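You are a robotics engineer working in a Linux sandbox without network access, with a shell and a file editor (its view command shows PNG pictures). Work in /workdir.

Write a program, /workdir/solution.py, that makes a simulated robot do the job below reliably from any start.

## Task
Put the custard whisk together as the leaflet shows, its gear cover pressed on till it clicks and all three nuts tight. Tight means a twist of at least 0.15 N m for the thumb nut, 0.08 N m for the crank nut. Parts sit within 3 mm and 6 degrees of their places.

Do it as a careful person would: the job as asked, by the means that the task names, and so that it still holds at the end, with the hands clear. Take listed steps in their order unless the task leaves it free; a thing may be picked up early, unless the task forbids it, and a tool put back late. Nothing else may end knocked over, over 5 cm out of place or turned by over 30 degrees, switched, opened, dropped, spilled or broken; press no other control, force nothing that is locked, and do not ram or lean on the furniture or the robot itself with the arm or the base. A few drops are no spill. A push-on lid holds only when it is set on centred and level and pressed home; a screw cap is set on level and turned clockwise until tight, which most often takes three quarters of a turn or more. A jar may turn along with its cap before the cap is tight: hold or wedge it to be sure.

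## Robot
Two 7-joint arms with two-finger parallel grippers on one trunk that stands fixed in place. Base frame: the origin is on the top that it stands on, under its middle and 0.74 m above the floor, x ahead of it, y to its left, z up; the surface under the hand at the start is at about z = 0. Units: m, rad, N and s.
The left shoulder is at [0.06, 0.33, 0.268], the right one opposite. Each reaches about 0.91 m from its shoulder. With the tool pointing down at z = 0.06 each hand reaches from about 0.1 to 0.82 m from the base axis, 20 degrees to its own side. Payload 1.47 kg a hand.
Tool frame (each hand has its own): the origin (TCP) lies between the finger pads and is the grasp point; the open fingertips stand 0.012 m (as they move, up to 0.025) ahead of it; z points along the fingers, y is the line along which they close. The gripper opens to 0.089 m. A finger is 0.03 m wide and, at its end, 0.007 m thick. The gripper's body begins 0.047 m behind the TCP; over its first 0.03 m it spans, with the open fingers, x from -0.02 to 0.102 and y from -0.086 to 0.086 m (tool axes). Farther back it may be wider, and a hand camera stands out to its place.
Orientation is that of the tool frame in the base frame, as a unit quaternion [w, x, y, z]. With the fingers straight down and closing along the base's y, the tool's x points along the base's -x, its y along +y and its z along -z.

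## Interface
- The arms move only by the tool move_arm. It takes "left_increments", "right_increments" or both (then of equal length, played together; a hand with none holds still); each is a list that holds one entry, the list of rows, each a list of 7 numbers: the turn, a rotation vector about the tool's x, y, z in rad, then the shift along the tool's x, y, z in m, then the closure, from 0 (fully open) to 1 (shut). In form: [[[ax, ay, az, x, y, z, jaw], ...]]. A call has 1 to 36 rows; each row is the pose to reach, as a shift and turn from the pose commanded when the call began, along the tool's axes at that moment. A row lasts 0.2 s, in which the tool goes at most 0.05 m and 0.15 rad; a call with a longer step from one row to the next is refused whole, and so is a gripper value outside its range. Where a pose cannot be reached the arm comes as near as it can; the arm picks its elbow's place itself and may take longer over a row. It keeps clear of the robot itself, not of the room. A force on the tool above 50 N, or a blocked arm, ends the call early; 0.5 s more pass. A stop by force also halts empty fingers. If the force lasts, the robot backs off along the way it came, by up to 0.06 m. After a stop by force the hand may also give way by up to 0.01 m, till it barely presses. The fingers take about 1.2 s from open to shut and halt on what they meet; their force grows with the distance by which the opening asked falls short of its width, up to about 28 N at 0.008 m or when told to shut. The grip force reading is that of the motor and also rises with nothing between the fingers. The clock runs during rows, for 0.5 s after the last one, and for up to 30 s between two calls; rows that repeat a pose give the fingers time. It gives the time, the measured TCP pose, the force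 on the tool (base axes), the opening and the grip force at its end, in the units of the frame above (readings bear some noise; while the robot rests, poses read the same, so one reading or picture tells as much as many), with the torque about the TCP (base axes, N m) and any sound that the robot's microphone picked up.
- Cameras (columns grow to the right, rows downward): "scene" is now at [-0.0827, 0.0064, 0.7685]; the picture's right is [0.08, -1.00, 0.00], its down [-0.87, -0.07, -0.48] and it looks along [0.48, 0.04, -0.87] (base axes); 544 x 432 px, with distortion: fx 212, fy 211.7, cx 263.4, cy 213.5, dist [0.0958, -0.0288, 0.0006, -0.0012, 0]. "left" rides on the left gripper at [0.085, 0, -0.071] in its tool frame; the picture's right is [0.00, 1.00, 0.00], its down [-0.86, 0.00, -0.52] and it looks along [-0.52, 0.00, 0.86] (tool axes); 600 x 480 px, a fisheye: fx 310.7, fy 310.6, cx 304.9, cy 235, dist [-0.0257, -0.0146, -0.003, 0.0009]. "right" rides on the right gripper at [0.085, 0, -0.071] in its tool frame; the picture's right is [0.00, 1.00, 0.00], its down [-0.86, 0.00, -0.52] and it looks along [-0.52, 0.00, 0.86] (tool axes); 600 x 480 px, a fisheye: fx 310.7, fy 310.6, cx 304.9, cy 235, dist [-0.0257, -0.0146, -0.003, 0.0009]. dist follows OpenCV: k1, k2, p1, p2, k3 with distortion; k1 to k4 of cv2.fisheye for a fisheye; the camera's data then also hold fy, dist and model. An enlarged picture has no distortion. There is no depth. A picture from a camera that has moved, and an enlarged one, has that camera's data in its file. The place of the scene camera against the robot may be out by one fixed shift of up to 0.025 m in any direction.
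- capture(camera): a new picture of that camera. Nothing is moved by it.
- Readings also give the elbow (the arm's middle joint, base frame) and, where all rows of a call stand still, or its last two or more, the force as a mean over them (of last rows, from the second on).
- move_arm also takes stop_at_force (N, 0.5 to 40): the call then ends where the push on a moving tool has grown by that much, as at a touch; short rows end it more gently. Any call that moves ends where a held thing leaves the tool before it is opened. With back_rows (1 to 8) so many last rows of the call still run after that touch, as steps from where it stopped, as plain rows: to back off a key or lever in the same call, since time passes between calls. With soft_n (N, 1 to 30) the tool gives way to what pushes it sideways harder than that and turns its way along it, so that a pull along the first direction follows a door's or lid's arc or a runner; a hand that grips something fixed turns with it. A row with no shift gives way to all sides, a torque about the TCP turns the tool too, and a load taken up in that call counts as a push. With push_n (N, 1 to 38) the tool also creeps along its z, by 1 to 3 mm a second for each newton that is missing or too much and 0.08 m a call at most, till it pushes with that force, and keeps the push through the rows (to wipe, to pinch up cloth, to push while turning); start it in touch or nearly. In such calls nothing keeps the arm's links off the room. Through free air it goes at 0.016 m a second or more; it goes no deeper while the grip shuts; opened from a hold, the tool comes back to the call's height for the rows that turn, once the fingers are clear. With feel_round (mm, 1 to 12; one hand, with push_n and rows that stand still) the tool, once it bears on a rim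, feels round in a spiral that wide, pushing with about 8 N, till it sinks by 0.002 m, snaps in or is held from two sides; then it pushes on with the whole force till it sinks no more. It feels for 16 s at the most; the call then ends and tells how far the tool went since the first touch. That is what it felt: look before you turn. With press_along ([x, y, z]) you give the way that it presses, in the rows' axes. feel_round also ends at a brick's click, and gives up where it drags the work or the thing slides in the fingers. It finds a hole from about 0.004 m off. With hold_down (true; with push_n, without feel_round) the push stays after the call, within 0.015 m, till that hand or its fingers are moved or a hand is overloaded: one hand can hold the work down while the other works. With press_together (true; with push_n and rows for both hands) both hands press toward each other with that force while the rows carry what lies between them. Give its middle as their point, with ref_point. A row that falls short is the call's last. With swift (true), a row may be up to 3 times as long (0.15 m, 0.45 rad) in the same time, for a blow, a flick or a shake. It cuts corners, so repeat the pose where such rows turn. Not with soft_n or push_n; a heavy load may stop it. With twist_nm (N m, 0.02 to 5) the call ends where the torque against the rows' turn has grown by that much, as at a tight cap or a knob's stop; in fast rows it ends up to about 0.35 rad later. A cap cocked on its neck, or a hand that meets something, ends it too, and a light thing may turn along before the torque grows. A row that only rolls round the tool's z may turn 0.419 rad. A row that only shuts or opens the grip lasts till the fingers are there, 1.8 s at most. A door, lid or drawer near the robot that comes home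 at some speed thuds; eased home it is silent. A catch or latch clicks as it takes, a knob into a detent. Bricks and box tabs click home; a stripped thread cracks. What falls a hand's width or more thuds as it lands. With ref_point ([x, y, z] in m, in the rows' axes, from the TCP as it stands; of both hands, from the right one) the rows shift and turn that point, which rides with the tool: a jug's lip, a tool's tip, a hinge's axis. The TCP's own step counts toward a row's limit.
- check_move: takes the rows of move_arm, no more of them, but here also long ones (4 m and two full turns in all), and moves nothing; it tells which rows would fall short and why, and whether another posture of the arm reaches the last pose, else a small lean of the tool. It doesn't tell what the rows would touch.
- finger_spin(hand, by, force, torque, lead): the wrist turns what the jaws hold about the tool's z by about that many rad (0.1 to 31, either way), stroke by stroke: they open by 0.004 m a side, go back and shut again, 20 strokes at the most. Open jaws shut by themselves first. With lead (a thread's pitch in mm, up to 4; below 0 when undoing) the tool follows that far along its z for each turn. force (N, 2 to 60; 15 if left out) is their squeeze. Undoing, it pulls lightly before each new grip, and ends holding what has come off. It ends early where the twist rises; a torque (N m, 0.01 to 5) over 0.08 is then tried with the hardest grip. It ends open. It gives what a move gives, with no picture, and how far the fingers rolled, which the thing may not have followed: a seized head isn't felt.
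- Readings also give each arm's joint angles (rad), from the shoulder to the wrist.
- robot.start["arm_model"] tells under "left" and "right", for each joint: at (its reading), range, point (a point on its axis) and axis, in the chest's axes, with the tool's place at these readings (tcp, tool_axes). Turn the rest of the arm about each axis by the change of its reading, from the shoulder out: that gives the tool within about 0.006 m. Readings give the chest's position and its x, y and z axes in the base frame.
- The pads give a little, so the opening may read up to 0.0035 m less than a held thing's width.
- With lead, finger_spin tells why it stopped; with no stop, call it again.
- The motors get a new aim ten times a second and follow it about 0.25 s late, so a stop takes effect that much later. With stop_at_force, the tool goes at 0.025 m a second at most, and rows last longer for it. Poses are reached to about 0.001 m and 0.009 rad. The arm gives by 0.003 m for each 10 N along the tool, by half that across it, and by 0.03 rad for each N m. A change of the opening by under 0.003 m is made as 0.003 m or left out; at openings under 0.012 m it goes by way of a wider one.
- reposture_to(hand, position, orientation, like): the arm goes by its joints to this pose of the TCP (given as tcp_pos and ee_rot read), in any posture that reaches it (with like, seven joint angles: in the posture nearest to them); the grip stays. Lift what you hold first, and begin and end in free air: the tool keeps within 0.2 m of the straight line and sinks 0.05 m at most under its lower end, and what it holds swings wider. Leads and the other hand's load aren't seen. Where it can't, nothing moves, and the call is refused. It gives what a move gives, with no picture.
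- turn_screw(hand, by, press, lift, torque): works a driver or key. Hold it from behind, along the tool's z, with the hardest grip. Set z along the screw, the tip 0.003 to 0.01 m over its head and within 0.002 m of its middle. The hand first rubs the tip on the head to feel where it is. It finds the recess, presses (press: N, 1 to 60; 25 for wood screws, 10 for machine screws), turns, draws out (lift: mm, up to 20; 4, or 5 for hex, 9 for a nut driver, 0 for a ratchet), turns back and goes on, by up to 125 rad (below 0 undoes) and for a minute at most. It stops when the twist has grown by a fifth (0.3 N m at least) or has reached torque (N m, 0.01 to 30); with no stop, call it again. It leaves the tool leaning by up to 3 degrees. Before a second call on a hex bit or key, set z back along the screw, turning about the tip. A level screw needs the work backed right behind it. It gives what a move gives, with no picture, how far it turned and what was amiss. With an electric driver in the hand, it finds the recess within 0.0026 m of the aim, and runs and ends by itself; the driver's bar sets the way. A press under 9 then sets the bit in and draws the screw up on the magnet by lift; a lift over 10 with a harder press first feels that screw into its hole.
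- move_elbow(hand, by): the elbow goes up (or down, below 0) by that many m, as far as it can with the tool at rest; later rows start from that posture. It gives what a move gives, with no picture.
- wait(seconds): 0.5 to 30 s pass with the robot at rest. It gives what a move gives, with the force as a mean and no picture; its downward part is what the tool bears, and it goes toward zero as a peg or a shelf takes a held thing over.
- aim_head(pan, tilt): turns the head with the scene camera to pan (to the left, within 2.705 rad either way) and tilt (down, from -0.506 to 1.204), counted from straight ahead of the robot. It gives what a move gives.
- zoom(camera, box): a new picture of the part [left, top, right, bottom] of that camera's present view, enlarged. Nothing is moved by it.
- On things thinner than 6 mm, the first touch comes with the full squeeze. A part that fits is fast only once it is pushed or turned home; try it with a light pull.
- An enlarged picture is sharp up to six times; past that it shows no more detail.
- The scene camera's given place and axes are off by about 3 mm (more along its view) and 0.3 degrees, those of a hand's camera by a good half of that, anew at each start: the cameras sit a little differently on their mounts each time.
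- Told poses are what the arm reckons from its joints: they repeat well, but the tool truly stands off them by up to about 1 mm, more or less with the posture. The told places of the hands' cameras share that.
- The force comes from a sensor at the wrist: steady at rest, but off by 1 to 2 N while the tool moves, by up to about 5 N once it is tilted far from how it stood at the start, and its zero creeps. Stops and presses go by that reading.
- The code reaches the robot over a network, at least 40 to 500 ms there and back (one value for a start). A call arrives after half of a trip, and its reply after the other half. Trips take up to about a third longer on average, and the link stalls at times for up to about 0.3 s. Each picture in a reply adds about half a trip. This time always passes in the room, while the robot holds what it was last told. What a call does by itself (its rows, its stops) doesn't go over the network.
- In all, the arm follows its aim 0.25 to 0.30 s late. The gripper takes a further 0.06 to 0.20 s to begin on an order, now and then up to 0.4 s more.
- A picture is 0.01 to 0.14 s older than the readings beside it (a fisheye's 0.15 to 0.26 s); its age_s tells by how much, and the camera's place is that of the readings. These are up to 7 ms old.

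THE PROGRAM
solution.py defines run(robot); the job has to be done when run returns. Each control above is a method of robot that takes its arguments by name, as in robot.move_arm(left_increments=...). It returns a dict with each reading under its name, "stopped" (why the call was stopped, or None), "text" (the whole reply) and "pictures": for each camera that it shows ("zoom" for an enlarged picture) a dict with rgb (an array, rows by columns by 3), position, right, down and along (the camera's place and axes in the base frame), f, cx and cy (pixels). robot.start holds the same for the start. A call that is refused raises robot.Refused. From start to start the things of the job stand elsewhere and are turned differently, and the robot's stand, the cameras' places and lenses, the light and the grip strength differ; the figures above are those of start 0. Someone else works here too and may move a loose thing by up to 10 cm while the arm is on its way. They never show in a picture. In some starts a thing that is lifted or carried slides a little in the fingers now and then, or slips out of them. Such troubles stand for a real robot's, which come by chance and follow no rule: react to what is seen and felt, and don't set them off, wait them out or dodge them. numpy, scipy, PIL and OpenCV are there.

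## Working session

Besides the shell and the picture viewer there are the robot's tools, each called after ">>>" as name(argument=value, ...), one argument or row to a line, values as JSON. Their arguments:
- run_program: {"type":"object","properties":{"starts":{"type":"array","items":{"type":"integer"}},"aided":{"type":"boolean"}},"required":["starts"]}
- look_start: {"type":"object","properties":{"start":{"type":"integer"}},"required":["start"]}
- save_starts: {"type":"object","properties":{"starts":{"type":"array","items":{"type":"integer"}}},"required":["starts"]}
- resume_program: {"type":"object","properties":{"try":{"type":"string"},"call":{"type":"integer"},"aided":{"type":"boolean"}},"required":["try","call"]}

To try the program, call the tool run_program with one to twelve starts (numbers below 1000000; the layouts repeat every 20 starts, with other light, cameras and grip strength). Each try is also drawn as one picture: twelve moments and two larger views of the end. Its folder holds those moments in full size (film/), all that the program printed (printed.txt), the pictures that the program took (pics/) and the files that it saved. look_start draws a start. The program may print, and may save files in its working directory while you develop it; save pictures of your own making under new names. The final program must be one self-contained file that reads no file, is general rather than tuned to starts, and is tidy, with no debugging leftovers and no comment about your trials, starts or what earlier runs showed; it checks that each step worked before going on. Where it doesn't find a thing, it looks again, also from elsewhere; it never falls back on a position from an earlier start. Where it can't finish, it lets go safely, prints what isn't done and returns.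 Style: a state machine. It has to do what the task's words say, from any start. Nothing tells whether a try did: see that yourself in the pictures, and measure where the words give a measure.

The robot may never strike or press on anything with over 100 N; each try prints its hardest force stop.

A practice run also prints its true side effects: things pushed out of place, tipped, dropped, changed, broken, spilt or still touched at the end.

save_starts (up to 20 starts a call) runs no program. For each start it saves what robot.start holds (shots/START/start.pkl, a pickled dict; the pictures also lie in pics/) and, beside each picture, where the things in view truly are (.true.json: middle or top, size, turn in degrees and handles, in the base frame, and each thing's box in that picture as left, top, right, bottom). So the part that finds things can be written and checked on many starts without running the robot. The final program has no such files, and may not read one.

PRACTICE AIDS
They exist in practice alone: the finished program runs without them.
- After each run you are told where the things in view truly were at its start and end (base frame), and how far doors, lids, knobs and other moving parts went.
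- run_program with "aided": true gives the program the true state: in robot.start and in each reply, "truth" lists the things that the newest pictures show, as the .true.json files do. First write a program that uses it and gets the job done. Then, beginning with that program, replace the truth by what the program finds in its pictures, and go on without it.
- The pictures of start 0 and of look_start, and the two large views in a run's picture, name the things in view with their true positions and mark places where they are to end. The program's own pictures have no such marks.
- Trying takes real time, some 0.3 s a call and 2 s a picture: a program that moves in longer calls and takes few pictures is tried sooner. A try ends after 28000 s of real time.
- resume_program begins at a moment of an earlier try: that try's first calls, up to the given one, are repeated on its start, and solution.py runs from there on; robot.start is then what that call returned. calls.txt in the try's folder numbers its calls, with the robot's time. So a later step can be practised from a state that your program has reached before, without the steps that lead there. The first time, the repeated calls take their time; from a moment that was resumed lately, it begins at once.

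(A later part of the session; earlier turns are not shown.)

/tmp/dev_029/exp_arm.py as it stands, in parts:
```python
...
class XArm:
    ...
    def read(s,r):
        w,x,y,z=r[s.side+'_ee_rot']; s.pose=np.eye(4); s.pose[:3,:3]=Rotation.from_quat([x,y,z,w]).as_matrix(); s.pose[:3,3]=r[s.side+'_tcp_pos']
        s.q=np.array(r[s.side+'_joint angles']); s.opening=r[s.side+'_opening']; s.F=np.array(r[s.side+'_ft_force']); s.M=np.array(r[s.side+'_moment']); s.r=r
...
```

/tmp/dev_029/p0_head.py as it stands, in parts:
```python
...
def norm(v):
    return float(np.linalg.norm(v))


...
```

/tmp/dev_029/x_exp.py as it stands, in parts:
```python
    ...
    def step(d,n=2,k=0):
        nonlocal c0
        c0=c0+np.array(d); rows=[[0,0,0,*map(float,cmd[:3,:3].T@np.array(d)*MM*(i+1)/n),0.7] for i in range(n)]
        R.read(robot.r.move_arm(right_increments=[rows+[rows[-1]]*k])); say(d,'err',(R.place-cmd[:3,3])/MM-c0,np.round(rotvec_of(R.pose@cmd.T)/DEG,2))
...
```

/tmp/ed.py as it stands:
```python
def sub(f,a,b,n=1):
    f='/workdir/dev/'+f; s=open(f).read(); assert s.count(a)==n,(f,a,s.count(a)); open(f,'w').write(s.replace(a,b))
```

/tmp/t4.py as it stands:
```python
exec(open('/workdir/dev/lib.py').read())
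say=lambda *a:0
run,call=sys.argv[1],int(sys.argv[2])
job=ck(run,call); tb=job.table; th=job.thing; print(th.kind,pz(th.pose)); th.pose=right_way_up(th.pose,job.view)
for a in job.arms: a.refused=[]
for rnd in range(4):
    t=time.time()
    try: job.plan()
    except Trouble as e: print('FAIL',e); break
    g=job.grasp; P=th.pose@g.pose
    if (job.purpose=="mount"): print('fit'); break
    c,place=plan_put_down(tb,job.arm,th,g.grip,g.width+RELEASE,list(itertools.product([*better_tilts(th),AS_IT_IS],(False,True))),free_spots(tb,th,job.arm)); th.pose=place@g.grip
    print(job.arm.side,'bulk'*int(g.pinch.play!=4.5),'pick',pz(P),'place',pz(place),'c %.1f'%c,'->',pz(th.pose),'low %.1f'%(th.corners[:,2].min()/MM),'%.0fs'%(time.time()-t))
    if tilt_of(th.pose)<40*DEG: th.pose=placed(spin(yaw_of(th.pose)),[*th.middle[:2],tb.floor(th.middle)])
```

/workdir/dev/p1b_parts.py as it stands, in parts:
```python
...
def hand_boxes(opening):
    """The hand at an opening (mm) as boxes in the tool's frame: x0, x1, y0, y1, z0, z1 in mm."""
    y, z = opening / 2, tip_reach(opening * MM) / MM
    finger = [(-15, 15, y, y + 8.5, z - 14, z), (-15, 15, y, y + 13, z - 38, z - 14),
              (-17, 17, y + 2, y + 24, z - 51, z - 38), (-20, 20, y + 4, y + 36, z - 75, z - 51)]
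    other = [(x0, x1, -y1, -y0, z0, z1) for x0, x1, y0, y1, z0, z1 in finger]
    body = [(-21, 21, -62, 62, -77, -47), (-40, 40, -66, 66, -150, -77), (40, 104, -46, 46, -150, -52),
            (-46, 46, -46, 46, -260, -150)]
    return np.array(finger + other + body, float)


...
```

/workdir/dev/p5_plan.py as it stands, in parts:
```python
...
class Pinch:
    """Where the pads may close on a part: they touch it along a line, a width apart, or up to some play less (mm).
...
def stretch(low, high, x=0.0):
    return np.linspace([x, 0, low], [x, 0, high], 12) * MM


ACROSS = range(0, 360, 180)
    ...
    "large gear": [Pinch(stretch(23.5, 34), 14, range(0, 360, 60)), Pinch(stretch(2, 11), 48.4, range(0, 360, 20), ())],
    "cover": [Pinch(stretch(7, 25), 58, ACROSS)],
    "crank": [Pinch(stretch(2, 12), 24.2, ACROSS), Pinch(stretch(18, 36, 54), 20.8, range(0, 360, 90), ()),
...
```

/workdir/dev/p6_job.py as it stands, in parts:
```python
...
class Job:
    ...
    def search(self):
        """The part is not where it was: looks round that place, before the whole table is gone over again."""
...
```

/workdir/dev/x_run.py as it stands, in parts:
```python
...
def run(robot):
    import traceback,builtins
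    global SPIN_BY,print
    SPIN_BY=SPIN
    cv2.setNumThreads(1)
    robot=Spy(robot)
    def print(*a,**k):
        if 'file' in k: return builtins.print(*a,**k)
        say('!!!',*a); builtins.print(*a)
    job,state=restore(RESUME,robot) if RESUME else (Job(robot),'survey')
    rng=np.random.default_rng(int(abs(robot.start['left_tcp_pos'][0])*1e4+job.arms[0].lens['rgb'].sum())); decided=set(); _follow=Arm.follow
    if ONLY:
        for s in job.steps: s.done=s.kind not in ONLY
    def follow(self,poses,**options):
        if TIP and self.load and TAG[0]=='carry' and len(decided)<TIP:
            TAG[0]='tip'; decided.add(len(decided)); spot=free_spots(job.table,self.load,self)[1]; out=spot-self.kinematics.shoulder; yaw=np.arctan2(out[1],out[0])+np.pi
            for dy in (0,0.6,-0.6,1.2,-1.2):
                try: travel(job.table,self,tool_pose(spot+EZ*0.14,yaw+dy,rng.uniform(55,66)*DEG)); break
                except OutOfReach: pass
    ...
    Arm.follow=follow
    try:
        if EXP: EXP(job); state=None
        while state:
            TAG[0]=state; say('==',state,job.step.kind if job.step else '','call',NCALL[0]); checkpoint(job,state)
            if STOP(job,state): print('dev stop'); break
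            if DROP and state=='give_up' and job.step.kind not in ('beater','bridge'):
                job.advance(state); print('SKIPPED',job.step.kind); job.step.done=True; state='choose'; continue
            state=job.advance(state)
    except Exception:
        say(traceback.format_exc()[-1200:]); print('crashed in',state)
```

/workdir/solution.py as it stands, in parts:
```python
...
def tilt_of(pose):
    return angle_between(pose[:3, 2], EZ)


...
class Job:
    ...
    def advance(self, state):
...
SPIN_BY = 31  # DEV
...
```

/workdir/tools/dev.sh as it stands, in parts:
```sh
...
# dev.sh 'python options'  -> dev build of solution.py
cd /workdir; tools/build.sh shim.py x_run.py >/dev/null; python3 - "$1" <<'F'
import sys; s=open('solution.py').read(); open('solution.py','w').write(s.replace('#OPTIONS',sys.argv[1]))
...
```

View /workdir/v/a.png

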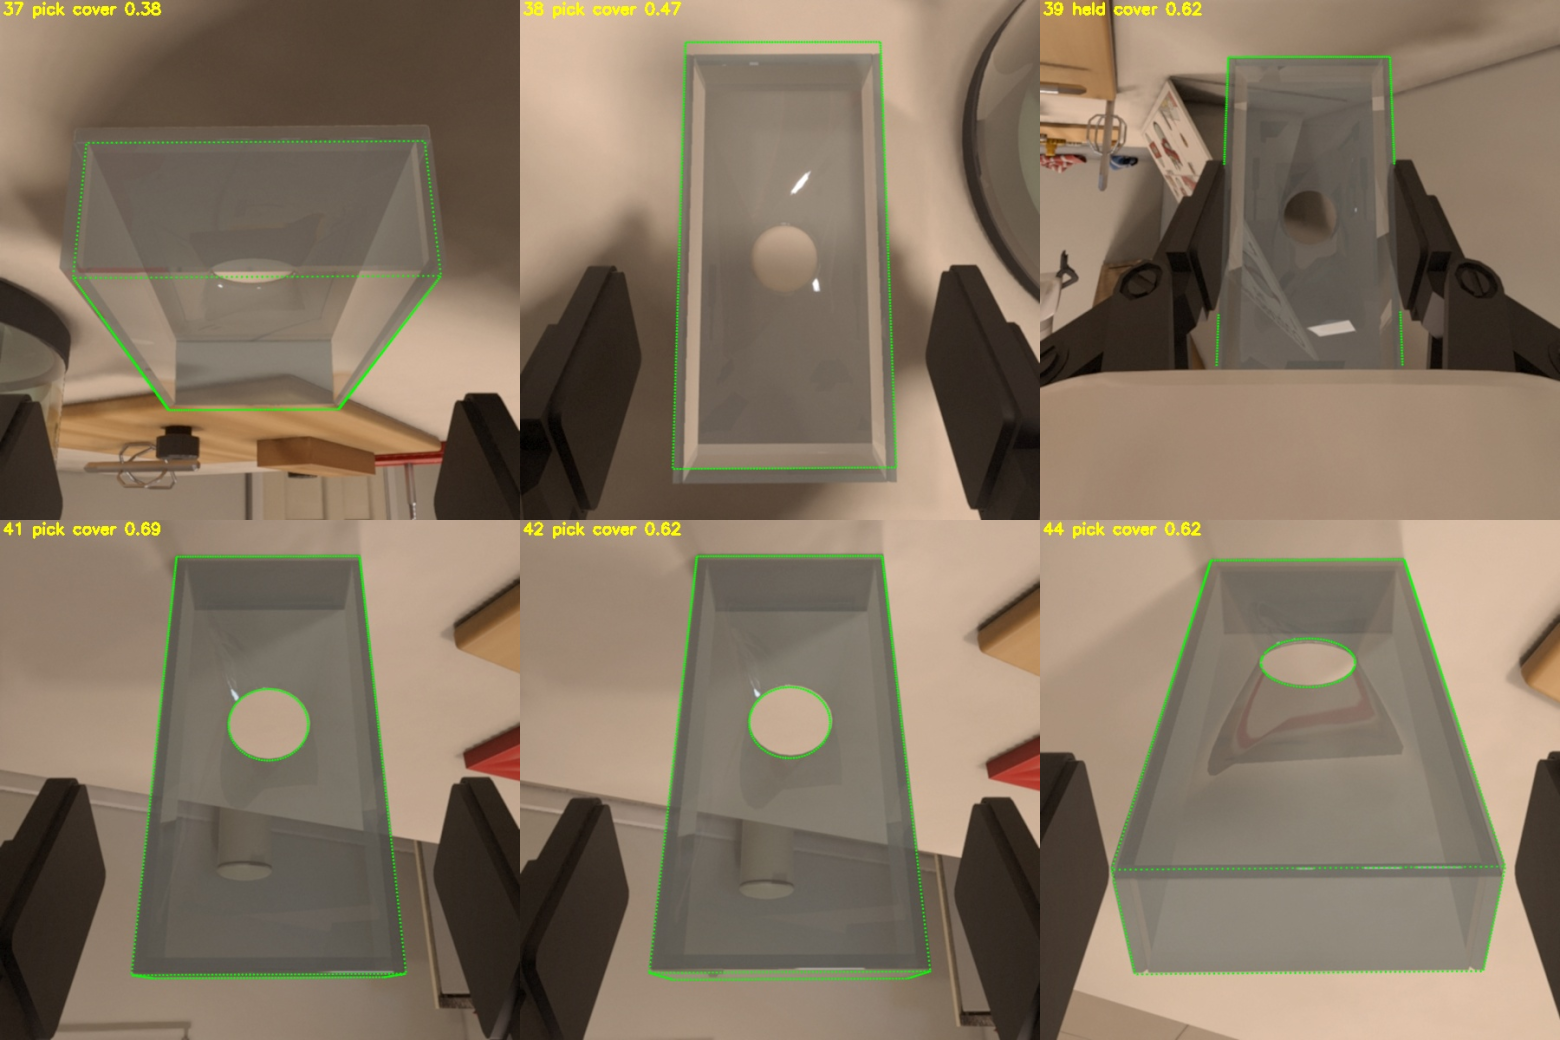

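```bash
cd /workdir && python3 - <<'E'
exec(open('/tmp/ed.py').read())
sub('p1_shape.py','''            (-46, 46, -46, 46, -260, -150)]''','''            (-46, 46, -46, 46, -260, -150), (-15, 15, -y, y, -47, -32)]''')
sub('p5_plan.py','''    "cover": [Pinch(stretch(7, 25), 58, ACROSS)],''','''    "cover": [Pinch(stretch(7, 25), 58, ACROSS), *(Pinch(stretch(7, 25, x), 58, ACROSS, ()) for x in (30, -30))],''')
E
OMP_NUM_THREADS=1 python3 /tmp/t4.py 031_start123 124;  tools/dev.sh $'SPIN=1\nRESUME="/workdir/runs/031_start123/ck/0149.pkl"\nSTOP=lambda job,state: job.step.setbacks>11'; ls runs/031_start123/ck; sed -n '1,3p;$p' runs/031_start123/calls.txt; grep -n -E '^ *(101|148|149|150)\b' runs/031_start123/calls.txt | cut -c1-200
```

```text
cover [203.6 129.7  26.5] t180.0 y-60.1
left  pick [200.4 124.   29.1] t140.0 y60.1 place [552.4 534.9  65.6] t130.0 y120.0 c 2.2 -> [553.7 532.6  59.1] t90.0 y120.0 low 0.0 6s
left  pick [561.6 518.9  72.7] t150.0 y120.0 place [553.2 533.6  25.9] t120.0 y120.0 c 9.6 -> [560.  521.8  10.1] t0.0 y120.0 low 10.1 2s
fit
2547 solution.py
0101.pkl
0103.pkl
0108.pkl
0114.pkl
0124.pkl
0126.pkl
0129.pkl
0133.pkl
0137.pkl
0146.pkl
0149.pkl
0153.pkl
0156.pkl
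0159.pkl
0162.pkl
0165.pkl
0168.pkl
0171.pkl
0174.pkl
0177.pkl
0181.pkl
0184.pkl
1 0.3 s check_move
2 4.3 s move_arm
3 4.6 s zoom
184 474.2 s move_arm
101:101 213.4 s zoom
148:148 377.5 s move_arm
149:149 377.8 s zoom
150:150 382.9 s check_moveTraceback (most recent call last):
  File "<stdin>", line 2, in <module>
  File "<string>", line 2, in sub
AssertionError: ('/workdir/dev/p1_shape.py', '            (-46, 46, -46, 46, -260, -150)]', 0)
```

```bash
cd /workdir && grep -n -B3 -A2 -e '-260, -150' dev/p*.py | head -20; python3 - <<'E'
exec(open('/tmp/ed.py').read())
sub('p1b_parts.py','''            (-46, 46, -46, 46, -260, -150)]''','''            (-46, 46, -46, 46, -260, -150), (-15, 15, -y, y, -47, -32)]''')
sub('p5_plan.py','''    "cover": [Pinch(stretch(7, 25), 58, ACROSS)],''','''    "cover": [Pinch(stretch(7, 25), 58, ACROSS), *(Pinch(stretch(7, 25, x), 58, ACROSS, ()) for x in (30, -30))],''')
E
OMP_NUM_THREADS=1 python3 /tmp/t4.py 031_start123 124;  tools/dev.sh $'SPIN=1\nRESUME="/workdir/runs/031_start123/ck/0149.pkl"\nSTOP=lambda job,state: job.step.setbacks>11'
```

```text
dev/p1b_parts.py-18-              (-17, 17, y + 2, y + 24, z - 51, z - 38), (-20, 20, y + 4, y + 36, z - 75, z - 51)]
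dev/p1b_parts.py-19-    other = [(x0, x1, -y1, -y0, z0, z1) for x0, x1, y0, y1, z0, z1 in finger]
dev/p1b_parts.py-20-    body = [(-21, 21, -62, 62, -77, -47), (-40, 40, -66, 66, -150, -77), (40, 104, -46, 46, -150, -52),
dev/p1b_parts.py:21:            (-46, 46, -46, 46, -260, -150)]
dev/p1b_parts.py-22-    return np.array(finger + other + body, float)
dev/p1b_parts.py-23-
cover [203.6 129.7  26.5] t180.0 y-60.1
left  pick [200.4 124.   29.1] t140.0 y60.1 place [552.4 534.9  65.6] t130.0 y120.0 c 2.2 -> [553.7 532.6  59.1] t90.0 y120.0 low 0.0 5s
left  pick [567.7 508.4  95.7] t150.0 y120.0 place [541.7 553.5  27.9] t120.0 y120.0 c 2.6 -> [560.  521.8   0. ] t0.0 y120.0 low 0.0 3s
fit
2547 solution.py
```

```bash
cd /workdir && python3 - <<'E'
exec(open('/tmp/ed.py').read())
sub('p1b_parts.py','''(-46, 46, -46, 46, -260, -150), (-15, 15, -y, y, -47, -32)]''','''(-46, 46, -46, 46, -260, -150)]
    links = [(-15, 15, y / 2, y, -47, -32), (-15, 15, -y, -y / 2, -47, -32)]''')
sub('p1b_parts.py','finger + other + body, float','finger + other + body + links, float')
E
OMP_NUM_THREADS=1 python3 /tmp/t4.py 031_start123 124;  tools/dev.sh $'SPIN=1\nRESUME="/workdir/runs/031_start123/ck/0149.pkl"\nSTOP=lambda job,state: job.step.setbacks>11'
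```

```text
cover [203.6 129.7  26.5] t180.0 y-60.1
left  pick [200.4 124.   29.1] t140.0 y60.1 place [552.4 534.9  65.6] t130.0 y120.0 c 2.2 -> [553.7 532.6  59.1] t90.0 y120.0 low 0.0 7s
left  pick [567.7 508.4  95.7] t150.0 y120.0 place [541.7 553.5  27.9] t120.0 y120.0 c 2.6 -> [560.  521.8   0. ] t0.0 y120.0 low 0.0 3s
fit
2548 solution.py
```

>>> resume_program(
  try="031_start123",
  call=149,
)

```text
start 123: the program ran to its end; ended at 678 s after 133 calls; force stops 0; side effects: cw cover is still touched; picture: runs/032_start123/film.png
truly, at the start (base frame, m): whisk jar middle [0.331, 0.096, 0.053], turned 120.0 degrees; whisk bridge middle [0.29, 0.558, 0.031], turned -178.0 degrees; beater middle [0.483, 0.229, 0.051], turned 100.0 degrees; small gear middle [0.384, -0.405, 0.006], turned -12.0 degrees; beater middle [0.421, 0.346, 0.025], turned 179.0 degrees; small gear middle [0.354, -0.148, 0.016], turned -96.0 degrees; large gear middle [0.363, -0.248, 0.028], turned 65.0 degrees; crank middle [0.243, -0.08, 0.03], turned 44.0 degrees; thumb nut middle [0.36, 0.485, 0.019], turned 45.0 degrees; thumb nut middle [0.346, 0.291, 0.019], turned -87.0 degrees; gear cover middle [0.449, -0.117, 0.023], turned -84.0 degrees; crank nut middle [0.48, -0.224, 0.018], turned -125.0 degrees; gear board middle [0.368, -0.175, 0.005], turned -90.0 degrees; whisk leaflet middle [0.621, 0.12, 0.133], turned -91.0 degrees
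truly, at the end (base frame, m): whisk jar middle [0.331, 0.096, 0.053], turned 120.0 degrees; whisk bridge middle [0.29, 0.558, 0.031], turned -178.0 degrees; beater middle [0.483, 0.229, 0.051], turned 100.0 degrees; small gear middle [0.384, -0.405, 0.006], turned -12.0 degrees; beater middle [0.421, 0.346, 0.025], turned 179.0 degrees; small gear middle [0.354, -0.148, 0.016], turned -96.0 degrees; large gear middle [0.363, -0.248, 0.028], turned 65.0 degrees; crank middle [0.243, -0.08, 0.03], turned 44.0 degrees; thumb nut middle [0.36, 0.485, 0.019], turned 45.0 degrees; thumb nut middle [0.346, 0.291, 0.019], turned -87.0 degrees; gear cover middle [0.33, 0.095, 0.161], turned -59.0 degrees; crank nut middle [0.48, -0.224, 0.018], turned -125.0 degrees; whisk leaflet middle [0.621, 0.12, 0.133], turned -91.0 degrees; gear board middle [0.368, -0.175, 0.005], turned -90.0 degrees; beater board middle [0.368, 0.375, 0.014], turned -90.0 degrees
cover: the grasp does not suit it after all
cover: it does not go into its seat
cover: it does not go into its seat
cover: it does not go into its seat
cover: it does not go into its seat
cover: it does not go into its seat
cover: it does not go into its seat
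cover: it does not go into its seat
dev stop
```

```bash
cd /workdir && grep -E "==|plan |hole|!!!" runs/032_start123/log.txt | cut -c1-160 | head -32
```

```text
[ 154] == approach cover call 149
[ 166] !!! cover: the grasp does not suit it after all
[ 166] == plan cover call 153
[ 170] plan left lay cost 1.34 open 76  pitch -60 [568.3 508.   97.3] t150.2 y119.3
[ 170] == approach cover call 153
[ 180] == take cover call 156
[ 192] == put_down cover call 160
[ 221] == choose cover call 168
[ 221] == look cover call 168
[ 230]    hole 0.56 0.02 [0.] [561.  520.8   0.5] t0.3 y119.9
[ 230] == plan cover call 171
[ 231] plan left mount cost 0.26 open 76  pitch -0 [561.  520.7  28. ] t180.0 y-119.9
[ 231] == approach cover call 171
[ 240] == take cover call 174
[ 251] == carry cover call 178
[ 263] == align cover call 181
[ 270] == insert cover call 184
[ 287] == withdraw cover call 187
[ 287] !!! cover: it does not go into its seat
[ 295] == carry cover call 188
[ 301] == align cover call 191
[ 308] == insert cover call 194
[ 323] == withdraw cover call 196
[ 323] !!! cover: it does not go into its seat
[ 330] == carry cover call 197
[ 337] == align cover call 200
[ 345] == insert cover call 203
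[ 360] == withdraw cover call 205
[ 360] !!! cover: it does not go into its seat
[ 367] == put_down cover call 206
[ 401] == choose cover call 215
[ 401] == look cover call 215
```

```bash
cd /workdir && python3 - <<'E'
exec(open('/tmp/ed.py').read())
sub('x_run.py','    global SPIN_BY,print\n','    global SPIN_BY,print,LATE\n')
sub('x_run.py','''            state=job.advance(state)
''','''            if DRAGS and state=='plan' and id(job.step) not in dragged and job.thing.kind==job.step.kind:
                dragged.add(id(job.step)); LATE=rng.random()<0.3
                if rng.random()<DRAGS and not (job.thing.kind=='beater' and tilt_of(job.thing.pose)<0.8): print('practice drag of',job.thing.kind); state='drag'; continue
            state=job.advance(state)
''')
sub('x_run.py','decided=set();','decided=set(); dragged=set();')
sub('shim.py','TIP=0','TIP=0; DRAGS=0')
E
tools/dev.sh $'SPIN=1\nDRAGS=0.2\nDROP={"beater":0.3,"bridge":0.5,"thumb nut":0.5,"small gear":0.5,"large gear":0.6,"cover":0.6,"crank":0.6,"crank nut":0.6}\nSTOP=lambda job,state: False\nMOST_SETBACKS=9'; grep -n "MOST_SETBACKS" solution.py
```

```text
2553 solution.py
1774:MOST_SETBACKS = 12
1815:        return following if self.step.done or self.step.setbacks <= MOST_SETBACKS else "give_up"
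2463:MOST_SETBACKS=9
Traceback (most recent call last):
  File "<stdin>", line 10, in <module>
  File "<string>", line 2, in sub
AssertionError: ('/workdir/dev/shim.py', 'TIP=0', 0)
```

>>> run_program(
  starts=[126,127,129,130,131,134],
)

```text
start 126: the program ran to its end; ended at 2236 s after 743 calls; force stops 0; side effects: none; picture: runs/033_start126/film.png
truly, at the start (base frame, m): whisk jar middle [0.332, -0.007, 0.053], turned 97.0 degrees; whisk bridge middle [0.426, 0.42, 0.041], turned 7.0 degrees; beater middle [0.212, 0.38, 0.019], turned -19.0 degrees; small gear middle [0.427, -0.372, 0.016], turned -21.0 degrees; beater middle [0.367, 0.294, 0.025], turned 105.0 degrees; small gear middle [0.31, -0.246, 0.016], turned 45.0 degrees; large gear middle [0.43, -0.44, 0.018], turned 156.0 degrees; crank middle [0.388, -0.179, 0.03], turned 87.0 degrees; thumb nut middle [0.301, 0.196, 0.019], turned -22.0 degrees; thumb nut middle [0.237, 0.445, 0.009], turned -37.0 degrees; gear cover middle [0.189, -0.226, 0.018], turned -103.0 degrees; crank nut middle [0.309, -0.355, 0.018], turned 168.0 degrees; whisk leaflet middle [0.626, 0.059, 0.133], turned -91.0 degrees; gear board middle [0.351, -0.276, 0.005], turned -89.0 degrees; beater board middle [0.353, 0.294, 0.014], turned -82.0 degrees
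truly, at the end (base frame, m): whisk jar middle [0.332, -0.006, 0.053], turned 98.0 degrees; whisk bridge middle [0.331, -0.007, 0.113], turned -82.0 degrees; beater middle [0.327, 0.03, 0.061], turned 159.0 degrees; small gear middle [0.337, -0.043, 0.102], turned 6.0 degrees; beater middle [0.337, -0.043, 0.061], turned -88.0 degrees; small gear middle [0.205, 0.289, 0.017], turned 97.0 degrees; large gear middle [0.332, -0.007, 0.114], turned -82.0 degrees; crank middle [0.328, 0.019, 0.138], turned 98.0 degrees; thumb nut middle [0.32, 0.081, 0.107], turned -8.0 degrees; thumb nut middle [0.344, -0.094, 0.107], turned 151.0 degrees; gear cover middle [0.331, -0.007, 0.105], turned 98.0 degrees; crank nut middle [0.331, -0.007, 0.146], turned 22.0 degrees; gear board middle [0.351, -0.276, 0.005], turned -89.0 degrees; beater board middle [0.353, 0.294, 0.014], turned -82.0 degrees
practice drag of beater
practice drag of beater
beater: the right arm has no clear way
beater: the right arm has no clear way
bridge: practice drop at [0.37 0.16 0.17]
bridge: the bridge is not where it was
practice drag of thumb nut
thumb nut: the thumb nut is not where it was
thumb nut: practice drop at [0.33 0.02 0.21]
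thumb nut: the thumb nut is not where it was
thumb nut: practice drop at [ 0.16 -0.02  0.15]
thumb nut: the thumb nut is not where it was
thumb nut: the left arm has no clear way
practice drag of small gear
small gear: practice drop at [ 0.34 -0.04  0.18]
small gear: it is not home
practice drag of small gear
small gear: the small gear can be neither taken nor slid
small gear: the small gear can be neither taken nor slid
small gear: the small gear can be neither taken nor slid
small gear: the small gear can be neither taken nor slid
small gear: the small gear can be neither taken nor slid
small gear: the small gear can be neither taken nor slid
small gear: the small gear can be neither taken nor slid
small gear: the small gear can be neither taken nor slid
small gear: the small gear can be neither taken nor slid
small gear: the small gear can be neither taken nor slid
SKIPPED small gear
large gear: practice drop at [ 0.39 -0.26  0.2 ]
large gear: the large gear is not where it was
crank: practice drop at [ 0.37 -0.16  0.16]
crank: the crank is not where it was
practice drag of crank nut
crank nut: practice drop at [ 0.33 -0.06  0.19]
crank nut: the crank nut is not where it was
The whisk is together.

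start 127: the program ran to its end; ended at 1152 s after 537 calls; force stops 0; side effects: none; picture: runs/033_start127/film.png
truly, at the start (base frame, m): whisk jar middle [0.323, 0.048, 0.053], turned 12.0 degrees; whisk bridge middle [0.303, 0.499, 0.031], turned -2.0 degrees; beater middle [0.243, 0.252, 0.025], turned -142.0 degrees; small gear middle [0.277, -0.362, 0.012], turned -104.0 degrees; beater middle [0.358, 0.374, 0.025], turned -36.0 degrees; small gear middle [0.349, -0.2, 0.016], turned -1.0 degrees; large gear middle [0.253, -0.155, 0.026], turned -16.0 degrees; crank middle [0.438, -0.293, 0.03], turned 92.0 degrees; thumb nut middle [0.341, 0.199, 0.019], turned 147.0 degrees; thumb nut middle [0.487, 0.142, 0.009], turned -7.0 degrees; gear cover middle [0.445, -0.156, 0.023], turned -90.0 degrees; crank nut middle [0.365, -0.135, 0.018], turned 56.0 degrees; whisk leaflet middle [0.613, 0.05, 0.133], turned -90.0 degrees; gear board middle [0.38, -0.216, 0.005], turned -90.0 degrees; yoke board middle [0.585, -0.24, 0.683], turned -90.0 degrees; beater board middle [0.331, 0.333, 0.014], turned -91.0 degrees
truly, at the end (base frame, m): whisk jar middle [0.316, 0.045, 0.053], turned 8.0 degrees; whisk bridge middle [0.317, 0.046, 0.113], turned -172.0 degrees; beater middle [0.279, 0.04, 0.061], turned -165.0 degrees; small gear middle [0.353, 0.051, 0.102], turned -82.0 degrees; beater middle [0.353, 0.051, 0.061], turned -87.0 degrees; small gear middle [0.279, 0.041, 0.102], turned -80.0 degrees; large gear middle [0.317, 0.046, 0.114], turned 8.0 degrees; crank middle [0.291, 0.043, 0.138], turned -172.0 degrees; thumb nut middle [0.403, 0.058, 0.107], turned 124.0 degrees; thumb nut middle [0.229, 0.033, 0.107],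 turned 22.0 degrees; gear cover middle [0.317, 0.046, 0.105], turned 9.0 degrees; crank nut middle [0.317, 0.046, 0.146], turned -22.0 degrees; beater board middle [0.331, 0.333, 0.014], turned -91.0 degrees; gear board middle [0.38, -0.216, 0.005], turned -90.0 degrees
bridge: the left arm did not get where it was sent (stopped in row 6 (left hand): the held thing left the tool; the commanded pose is now the measured one)
bridge: the bridge is not where it was
bridge: the left arm did not get where it was sent (stopped in row 10 (left hand): the held thing left the tool; the commanded pose is now the measured one)
bridge: the bridge is not where it was
small gear: practice drop at [ 0.32 -0.1   0.16]
small gear: the small gear is not where it was
small gear: practice drop at [ 0.35 -0.26  0.16]
small gear: the small gear is not where it was
large gear: practice drop at [ 0.27 -0.07  0.2 ]
large gear: the large gear is not where it was
cover: practice drop at [ 0.35 -0.    0.18]
cover: the cover is not where it was
crank: practice drop at [ 0.38 -0.15  0.17]
crank: the crank is not where it was
The whisk is together.

start 129: the program ran to its end; ended at 746 s after 185 calls; force stops 0; side effects: none; picture: runs/033_start129/film.png
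truly, at the start (base frame, m): whisk jar middle [0.384, 0.047, 0.053], turned -89.0 degrees; whisk bridge middle [0.406, 0.435, 0.041], turned 75.0 degrees; beater middle [0.454, 0.248, 0.025], turned 80.0 degrees; small gear middle [0.19, -0.04, 0.006], turned -136.0 degrees; beater middle [0.312, 0.371, 0.061], turned 90.0 degrees; small gear middle [0.327, -0.216, 0.016], turned 108.0 degrees; large gear middle [0.413, -0.4, 0.026], turned 126.0 degrees; crank middle [0.505, -0.384, 0.026], turned 1.0 degrees; thumb nut middle [0.268, 0.104, 0.009], turned 173.0 degrees; thumb nut middle [0.404, 0.205, 0.011], turned -49.0 degrees; gear cover middle [0.437, -0.214, 0.023], turned 173.0 degrees; crank nut middle [0.5, -0.299, 0.011], turned -93.0 degrees; whisk leaflet middle [0.612, 0.074, 0.133], turned -88.0 degrees; beater board middle [0.362, 0.356, 0.014], turned -90.0 degrees; gear board middle [0.366, -0.255, 0.005], turned -92.0 degrees
truly, at the end (base frame, m): whisk jar middle [0.384, 0.047, 0.053], turned -89.0 degrees; whisk bridge middle [0.406, 0.435, 0.041], turned 75.0 degrees; beater middle [0.385, 0.009, 0.061], turned 24.0 degrees; small gear middle [0.19, -0.04, 0.006], turned -136.0 degrees; beater middle [0.37, 0.035, 0.027], turned 3.0 degrees; small gear middle [0.327, -0.216, 0.016], turned 108.0 degrees; large gear middle [0.413, -0.4, 0.026], turned 126.0 degrees; crank middle [0.505, -0.384, 0.026], turned 1.0 degrees; thumb nut middle [0.268, 0.104, 0.009], turned 173.0 degrees; thumb nut middle [0.404, 0.205, 0.011], turned -49.0 degrees; gear cover middle [0.437, -0.214, 0.023], turned 173.0 degrees; crank nut middle [0.5, -0.299, 0.011], turned -93.0 degrees; gear board middle [0.366, -0.255, 0.005], turned -92.0 degrees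; beater board middle [0.362, 0.356, 0.014], turned -90.0 degrees
beater: practice drop at [0.38 0.01 0.22]
beater: it is not home
beater: it does not go into its seat
beater: the beater is not where it was
beater: the beater is not where it was
practice drag of beater
beater: the beater can be neither taken nor slid
beater: the beater can be neither taken nor slid
beater: the beater can be neither taken nor slid
beater: the beater can be neither taken nor slid
beater: the beater can be neither taken nor slid
beater: the beater can be neither taken nor slid
beater: the beater can be neither taken nor slid
beater: the beater can be neither taken nor slid
beater: the beater can be neither taken nor slid
Not done: beater, bridge, thumb nut, thumb nut, small gear, small gear, large gear, cover, crank, crank nut

start 130: the program ran to its end; ended at 777 s after 481 calls; force stops 0; side effects: none; picture: runs/033_start130/film.png
truly, at the start (base frame, m): whisk jar middle [0.378, 0.069, 0.053], turned -88.0 degrees; whisk bridge middle [0.478, 0.392, 0.041], turned 13.0 degrees; beater middle [0.222, 0.194, 0.051], turned 45.0 degrees; small gear middle [0.589, -0.339, 0.006], turned 9.0 degrees; beater middle [0.392, 0.318, 0.025], turned 95.0 degrees; small gear middle [0.336, -0.253, 0.016], turned -43.0 degrees; large gear middle [0.439, -0.161, 0.028], turned -36.0 degrees; crank middle [0.333, -0.106, 0.03], turned -44.0 degrees; thumb nut middle [0.211, 0.257, 0.009], turned 85.0 degrees; thumb nut middle [0.262, 0.121, 0.009], turned -148.0 degrees; gear cover middle [0.318, -0.424, 0.013], turned 2.0 degrees; crank nut middle [0.275, -0.343, 0.018], turned -162.0 degrees; gear board middle [0.356, -0.222, 0.005], turned -88.0 degrees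; whisk leaflet middle [0.621, 0.043, 0.133], turned -88.0 degrees; beater board middle [0.368, 0.325, 0.014], turned -90.0 degrees
truly, at the end (base frame, m): whisk jar middle [0.378, 0.069, 0.053], turned -88.0 degrees; whisk bridge middle [0.432, 0.231, 0.087], turned 53.0 degrees; beater middle [0.377, 0.104, 0.061], turned -75.0 degrees; small gear middle [0.589, -0.339, 0.006], turned 9.0 degrees; beater middle [0.379, 0.032, 0.061], turned -15.0 degrees; small gear middle [0.336, -0.253, 0.016], turned -43.0 degrees; large gear middle [0.439, -0.161, 0.028], turned -36.0 degrees; crank middle [0.333, -0.106, 0.03], turned -44.0 degrees; thumb nut middle [0.211, 0.257, 0.009], turned 85.0 degrees; thumb nut middle [0.252, 0.113, 0.009], turned -136.0 degrees; gear cover middle [0.318, -0.424, 0.013], turned 2.0 degrees; crank nut middle [0.275, -0.343, 0.018], turned -162.0 degrees; gear board middle [0.356, -0.222, 0.005], turned -88.0 degrees; beater board middle [0.368, 0.325, 0.014], turned -90.0 degrees
beater: practice drop at [0.34 0.07 0.22]
beater: the beater is not where it was
beater: the right arm has no clear way
beater: the right arm has no clear way
beater: practice drop at [ 0.21 -0.01  0.16]
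beater: the beater is not where it was
bridge: practice drop at [0.39 0.13 0.18]
bridge: the bridge is not where it was
bridge: the bridge is not where it was
bridge: the bridge is not where it was
bridge: the bridge is not where it was
bridge: the bridge is not where it was
bridge: it was not found
bridge: the bridge is not where it was
bridge: it was not found
bridge: it was not found
bridge: the bridge is not where it was
bridge: the bridge is not where it was
bridge: it was not found
bridge: it was not found
Not done: bridge, thumb nut, thumb nut, small gear, small gear, large gear, cover, crank, crank nut

start 131: the program ran to its end; ended at 2661 s after 1178 calls; force stops 0; side effects: none; picture: runs/033_start131/film.png
truly, at the start (base frame, m): whisk jar middle [0.396, 0.014, 0.053], turned -93.0 degrees; whisk bridge middle [0.436, 0.354, 0.041], turned 58.0 degrees; beater middle [0.424, 0.19, 0.025], turned -46.0 degrees; small gear middle [0.579, -0.28, 0.006], turned 57.0 degrees; beater middle [0.323, 0.287, 0.061], turned 92.0 degrees; small gear middle [0.31, -0.259, 0.016], turned 106.0 degrees; large gear middle [0.169, -0.174, 0.023], turned -113.0 degrees; crank middle [0.411, -0.364, 0.03], turned -16.0 degrees; thumb nut middle [0.234, -0.086, 0.009], turned -40.0 degrees; thumb nut middle [0.214, 0.273, 0.009], turned -25.0 degrees; gear cover middle [0.35, -0.16, 0.023], turned 7.0 degrees; crank nut middle [0.528, -0.338, 0.008], turned -86.0 degrees; whisk leaflet middle [0.623, -0.013, 0.133], turned -90.0 degrees; beater board middle [0.374, 0.274, 0.014], turned -88.0 degrees; gear board middle [0.322, -0.276, 0.005], turned -82.0 degrees
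truly, at the end (base frame, m): whisk jar middle [0.396, 0.013, 0.053], turned -93.0 degrees; whisk bridge middle [0.396, 0.013, 0.113], turned 87.0 degrees; beater middle [0.398, 0.051, 0.061], turned -9.0 degrees; small gear middle [0.397, 0.051, 0.102], turned -3.0 degrees; beater middle [0.394, -0.024, 0.061], turned 170.0 degrees; small gear middle [0.393, -0.024, 0.102], turned 176.0 degrees; large gear middle [0.396, 0.013, 0.114], turned -93.0 degrees; crank middle [0.395, -0.013, 0.138], turned -93.0 degrees; thumb nut middle [0.392, -0.075, 0.107], turned -98.0 degrees; thumb nut middle [0.406, -0.008, 0.024], turned 125.0 degrees; gear cover middle [0.396, 0.013, 0.105], turned 87.0 degrees; crank nut middle [0.396, 0.013, 0.146], turned -88.0 degrees; gear board middle [0.322, -0.276, 0.005], turned -82.0 degrees; beater board middle [0.375, 0.27, 0.014], turned -89.0 degrees
practice drag of beater
practice drag of bridge
thumb nut: practice drop at [ 0.39 -0.07  0.18]
thumb nut: it is not home
thumb nut: the thumb nut is not where it was
thumb nut: the thumb nut is not where it was
thumb nut: the thumb nut is not where it was
thumb nut: the thumb nut is not where it was
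thumb nut: the thumb nut is not where it was
thumb nut: the thumb nut is not where it was
thumb nut: the thumb nut is not where it was
thumb nut: the thumb nut is not where it was
thumb nut: the thumb nut is not where it was
thumb nut: the thumb nut is not where it was
thumb nut: the thumb nut is not where it was
thumb nut: the thumb nut is not where it was
thumb nut: the thumb nut is not where it was
thumb nut: it was not found
thumb nut: the thumb nut is not where it was
thumb nut: the thumb nut is not where it was
thumb nut: it was not found
SKIPPED thumb nut
small gear: the small gear does not lie as it did
small gear: the small gear is not where it was
small gear: practice drop at [ 0.34 -0.22  0.21]
small gear: the small gear is not where it was
large gear: practice drop at [ 0.28 -0.08  0.21]
large gear: the large gear is not where it was
practice drag of cover
cover: the grasp does not suit it after all
cover: practice drop at [ 0.34 -0.08  0.19]
cover: the cover is not where it was
practice drag of crank
crank: practice drop at [ 0.4  -0.02  0.19]
crank: the crank is not where it was
crank: the grasp does not suit it after all
crank: the crank is not where it was
crank nut: practice drop at [ 0.42 -0.04  0.21]
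crank nut: the crank nut is not where it was
The whisk is together.

start 134: the program ran to its end; ended at 2905 s after 1178 calls; force stops 0; side effects: none; picture: runs/033_start134/film.png
truly, at the start (base frame, m): whisk jar middle [0.387, 0.09, 0.053], turned 90.0 degrees; whisk bridge middle [0.477, 0.481, 0.041], turned -150.0 degrees; beater middle [0.469, 0.231, 0.051], turned 35.0 degrees; small gear middle [0.553, -0.276, 0.006], turned -77.0 degrees; beater middle [0.417, 0.346, 0.025], turned 75.0 degrees; small gear middle [0.36, -0.163, 0.016], turned -26.0 degrees; large gear middle [0.245, -0.112, 0.026], turned 31.0 degrees; crank middle [0.35, -0.104, 0.03], turned -4.0 degrees; thumb nut middle [0.284, 0.407, 0.019], turned -9.0 degrees; thumb nut middle [0.468, 0.353, 0.019], turned -44.0 degrees; gear cover middle [0.438, -0.113, 0.023], turned -93.0 degrees; crank nut middle [0.436, -0.268, 0.018], turned 142.0 degrees; gear board middle [0.37, -0.17, 0.005], turned -93.0 degrees; whisk leaflet middle [0.627, 0.084, 0.133], turned -90.0 degrees; beater board middle [0.368, 0.375, 0.014], turned -90.0 degrees
truly, at the end (base frame, m): whisk jar middle [0.387, 0.089, 0.053], turned 90.0 degrees; whisk bridge middle [0.388, 0.089, 0.113], turned 90.0 degrees; beater middle [0.387, 0.052, 0.061], turned -83.0 degrees; small gear middle [0.388, 0.052, 0.102], turned 7.0 degrees; beater middle [0.387, 0.127, 0.061], turned 0.0 degrees; small gear middle [0.388, 0.127, 0.102], turned -90.0 degrees; large gear middle [0.333, 0.087, 0.084], turned 50.0 degrees; crank middle [0.22, 0.205, 0.02], turned 59.0 degrees; thumb nut middle [0.387, 0.001, 0.107], turned 3.0 degrees; thumb nut middle [0.387, 0.177, 0.107], turned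 162.0 degrees; gear cover middle [0.56, 0.524, 0.013], turned 30.0 degrees; crank nut middle [0.39, 0.085, 0.147], turned 60.0 degrees; beater board middle [0.368, 0.375, 0.014], turned -90.0 degrees; gear board middle [0.37, -0.17, 0.005], turned -93.0 degrees
bridge: the bridge does not lie as it did
thumb nut: the thumb nut does not lie as it did
thumb nut: the thumb nut is not where it was
small gear: practice drop at [ 0.38 -0.02  0.17]
small gear: the small gear is not where it was
practice drag of large gear
large gear: the large gear is not where it was
large gear: practice drop at [0.39 0.09 0.24]
large gear: it is not home
large gear: the large gear is not where it was
large gear: it was not found
large gear: it was not found
large gear: it was not found
large gear: it was not found
large gear: it was not found
large gear: it was not found
SKIPPED large gear
cover: the grasp does not suit it after all
cover: practice drop at [ 0.2  -0.02  0.09]
cover: the cover is not where it was
cover: it does not go into its seat
cover: it does not go into its seat
cover: it does not go into its seat
cover: it does not go into its seat
cover: it does not go into its seat
cover: it does not go into its seat
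cover: it does not go into its seat
cover: it does not go into its seat
cover: it does not go into its seat
cover: it does not go into its seat
cover: it does not go into its seat
cover: it does not go into its seat
SKIPPED cover
crank: practice drop at [ 0.26 -0.11  0.2 ]
crank: the crank is not where it was
crank: the crank is not where it was
crank: the crank cannot be taken as it lies
crank: the crank is not where it was
crank: the crank does not lie as it did
crank: min() iterable argument is empty
crank: min() iterable argument is empty
SKIPPED crank
practice drag of crank nut
The whisk is together.
```

```bash
cd /workdir; grep -A14 CRASH runs/033_start134/log.txt | head -18 | cut -c1-200; python3 - <<'E'
import glob,re,numpy as np
for f in sorted(glob.glob('runs/0*/log.txt')):
    L=open(f).read().split('\n'); jar=None; st=''
    for i,l in enumerate(L):
        m=re.search(r'   (?:jar|whisk) \[.*?\] \[ *([-\d.]+) +([-\d.]+)',l)
        if m: jar=np.array([float(m[1]),float(m[2])])
        if '] == ' in l: st=l[7:]
        if 'left the tool' in l and '#' in l[:10] and jar is not None:
            m=re.search(r'dt[\d.]+ \[ *([-\d.]+) +([-\d.]+) +([-\d.]+)',l); p=np.array([float(x) for x in m.groups()])
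            print(f[5:17],st[:32].ljust(32),'d_jar %.0f z %.0f'%(np.linalg.norm(p[:2]-jar),p[2]),re.search(r'[LR] \d+',l)[0],re.search(r'row \d+',l)[0])
E
```

```text
[4445] CRASH Traceback (most recent call last):
  File "solution.py", line 1805, in advance
    following = getattr(self, state)()
  File "solution.py", line 2231, in align
    self.measure_peg(view)
    ~~~~~~~~~~~~~~~~^^^^^^
  File "solution.py", line 2193, in measure_peg
    peg = min(table.all(kind), key=lambda thing: norm((thing.pose - table.jar.pose @ self.seat)[:2, 3]))
ValueError: min() iterable argument is empty

[4445] !!! crank: min() iterable argument is empty
[4445] == recover crank call 1099
[4448] #1100 wait {'seconds': 1} []
[4451] #1101 L 7 {'stop_at_force': 20} dt2.6 [388.4  88.5 225. ] F [-0.3  1.1 -1. ] M [-0.13 -0.05  0.  ] op24.4 q7 -0.68 
[4451] == put_down crank call 1101
--
[4533] CRASH Traceback (most recent call last):
  File "solution.py", line 1805, in advance
015_start22/ == carry bridge call 83          d_jar 344 z 150 L 20 row 5
015_start22/ == carry bridge call 100         d_jar 252 z 153 L 20 row 9
020_start43/ == take small gear call 178      d_jar 245 z 83 R 7 row 7
020_start51/ == take crank nut call 290       d_jar 374 z 71 R 7 row 7
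020_start52/ == take beater call 57           d_jar 315 z 96 L 7 row 7
020_start52/ == put_down thumb nut call 181   d_jar 411 z 126 L 20 row 18
020_start52/ == put_down thumb nut call 198   d_jar 447 z 153 L 20 row 9
020_start52/ == carry small gear call 344     d_jar 240 z 206 R 20 row 11
021_start44/ == put_down thumb nut call 192   d_jar 301 z 149 L 18 row 14
021_start44/ == carry large gear call 368     d_jar 180 z 104 R 12 row 1
021_start59/ == put_down beater call 113      d_jar 210 z 212 L 20 row 14
021_start67/ == carry large gear call 259     d_jar 199 z 183 L 20 row 6
025_start68/ == carry crank call 331          d_jar 248 z 83 R 12 row 1
026_start69/ == carry bridge call 183         d_jar 390 z 105 L 15 row 1
027_start71/ == take large gear call 214      d_jar 300 z 99 L 7 row 7
027_start78/ == carry bridge call 86          d_jar 390 z 169 L 20 row 5
027_start84/ == carry bridge call 157         d_jar 282 z 177 L 20 row 14
027_start84/ == put_down thumb nut call 224   d_jar 301 z 75 L 13 row 13
028_start101 == carry thumb nut call 185      d_jar 202 z 167 L 20 row 17
028_start113 == take crank call 471           d_jar 229 z 82 R 7 row 7
028_start113 == take crank nut call 571       d_jar 528 z 76 R 7 row 7
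028_start117 == take thumb nut call 186       d_jar 202 z 84 L 7 row 7
033_start126 == drag crank nut call 655       d_jar 290 z 61 R 12 row 3
033_start127 == carry bridge call 84          d_jar 402 z 170 L 20 row 6
033_start127 == carry bridge call 101         d_jar 326 z 170 L 20 row 10
033_start131 == drag bridge call 101          d_jar 346 z 59 L 12 row 3
033_start131 == take crank call 970           d_jar 144 z 36 L 1 row 1
```

```bash
cd /workdir && grep -n -E "==|look |plan |drag|!!!" runs/033_start126/log.txt | cut -c1-150 | sed -n '/small gear: it is not home/,/neither/p' | head -50; ls runs/033_start126/fits | grep look_small | tail -14 | tr '\n' ' '; ls runs/033_start130/fits | grep bridge | tr '\n' ' '
```

```text
674:[2175] !!! small gear: it is not home
675:[2175] == choose small gear call 437
676:[2175] == look small gear call 437
679:[2183]    look small gear [0.62] [ 427.9 -371.7   11.4] t0.1 y69.1
680:[2183] == plan small gear call 440
681:[2187] plan right mount cost 0.38 open 51  pitch -0 [ 427.9 -371.7   37.2] t180.0 y-99.1
682:[2187] == approach small gear call 440
688:[2196] == take small gear call 444
693:[2204] == carry small gear call 448
699:[2211] == align small gear call 451
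714:[2227] == insert small gear call 457
718:[2236] == square_up small gear call 459
720:[2242] == release small gear call 460
723:[2246] == check small gear call 462
728:[2249] == choose small gear call 463
729:[2249] == look small gear call 463
732:[2260]    look small gear [0.58] [337.9 -43.8  97.9] t0.1 y-82.3
733:[2261] == plan small gear call 466
734:[2261] !!! practice drag of small gear
735:[2261] == drag small gear call 466
736:[2266] !!! small gear: the small gear can be neither taken nor slid
084_look_small_gear.jpg 085_look_small_gear.jpg 089_look_small_gear.jpg 095_look_small_gear.jpg 096_look_small_gear.jpg 097_look_small_gear.jpg 098_look_small_gear.jpg 099_look_small_gear.jpg 100_look_small_gear.jpg 101_look_small_gear.jpg 102_look_small_gear.jpg 103_look_small_gear.jpg 104_look_small_gear.jpg 038_look_bridge.jpg 039_pick_bridge.jpg 042_look_bridge.jpg 043_look_bridge.jpg 044_look_bridge.jpg 058_look_bridge.jpg 072_look_bridge.jpg 085_look_bridge.jpg 111_look_bridge.jpg 148_look_bridge.jpg 150_look_bridge.jpg 
```

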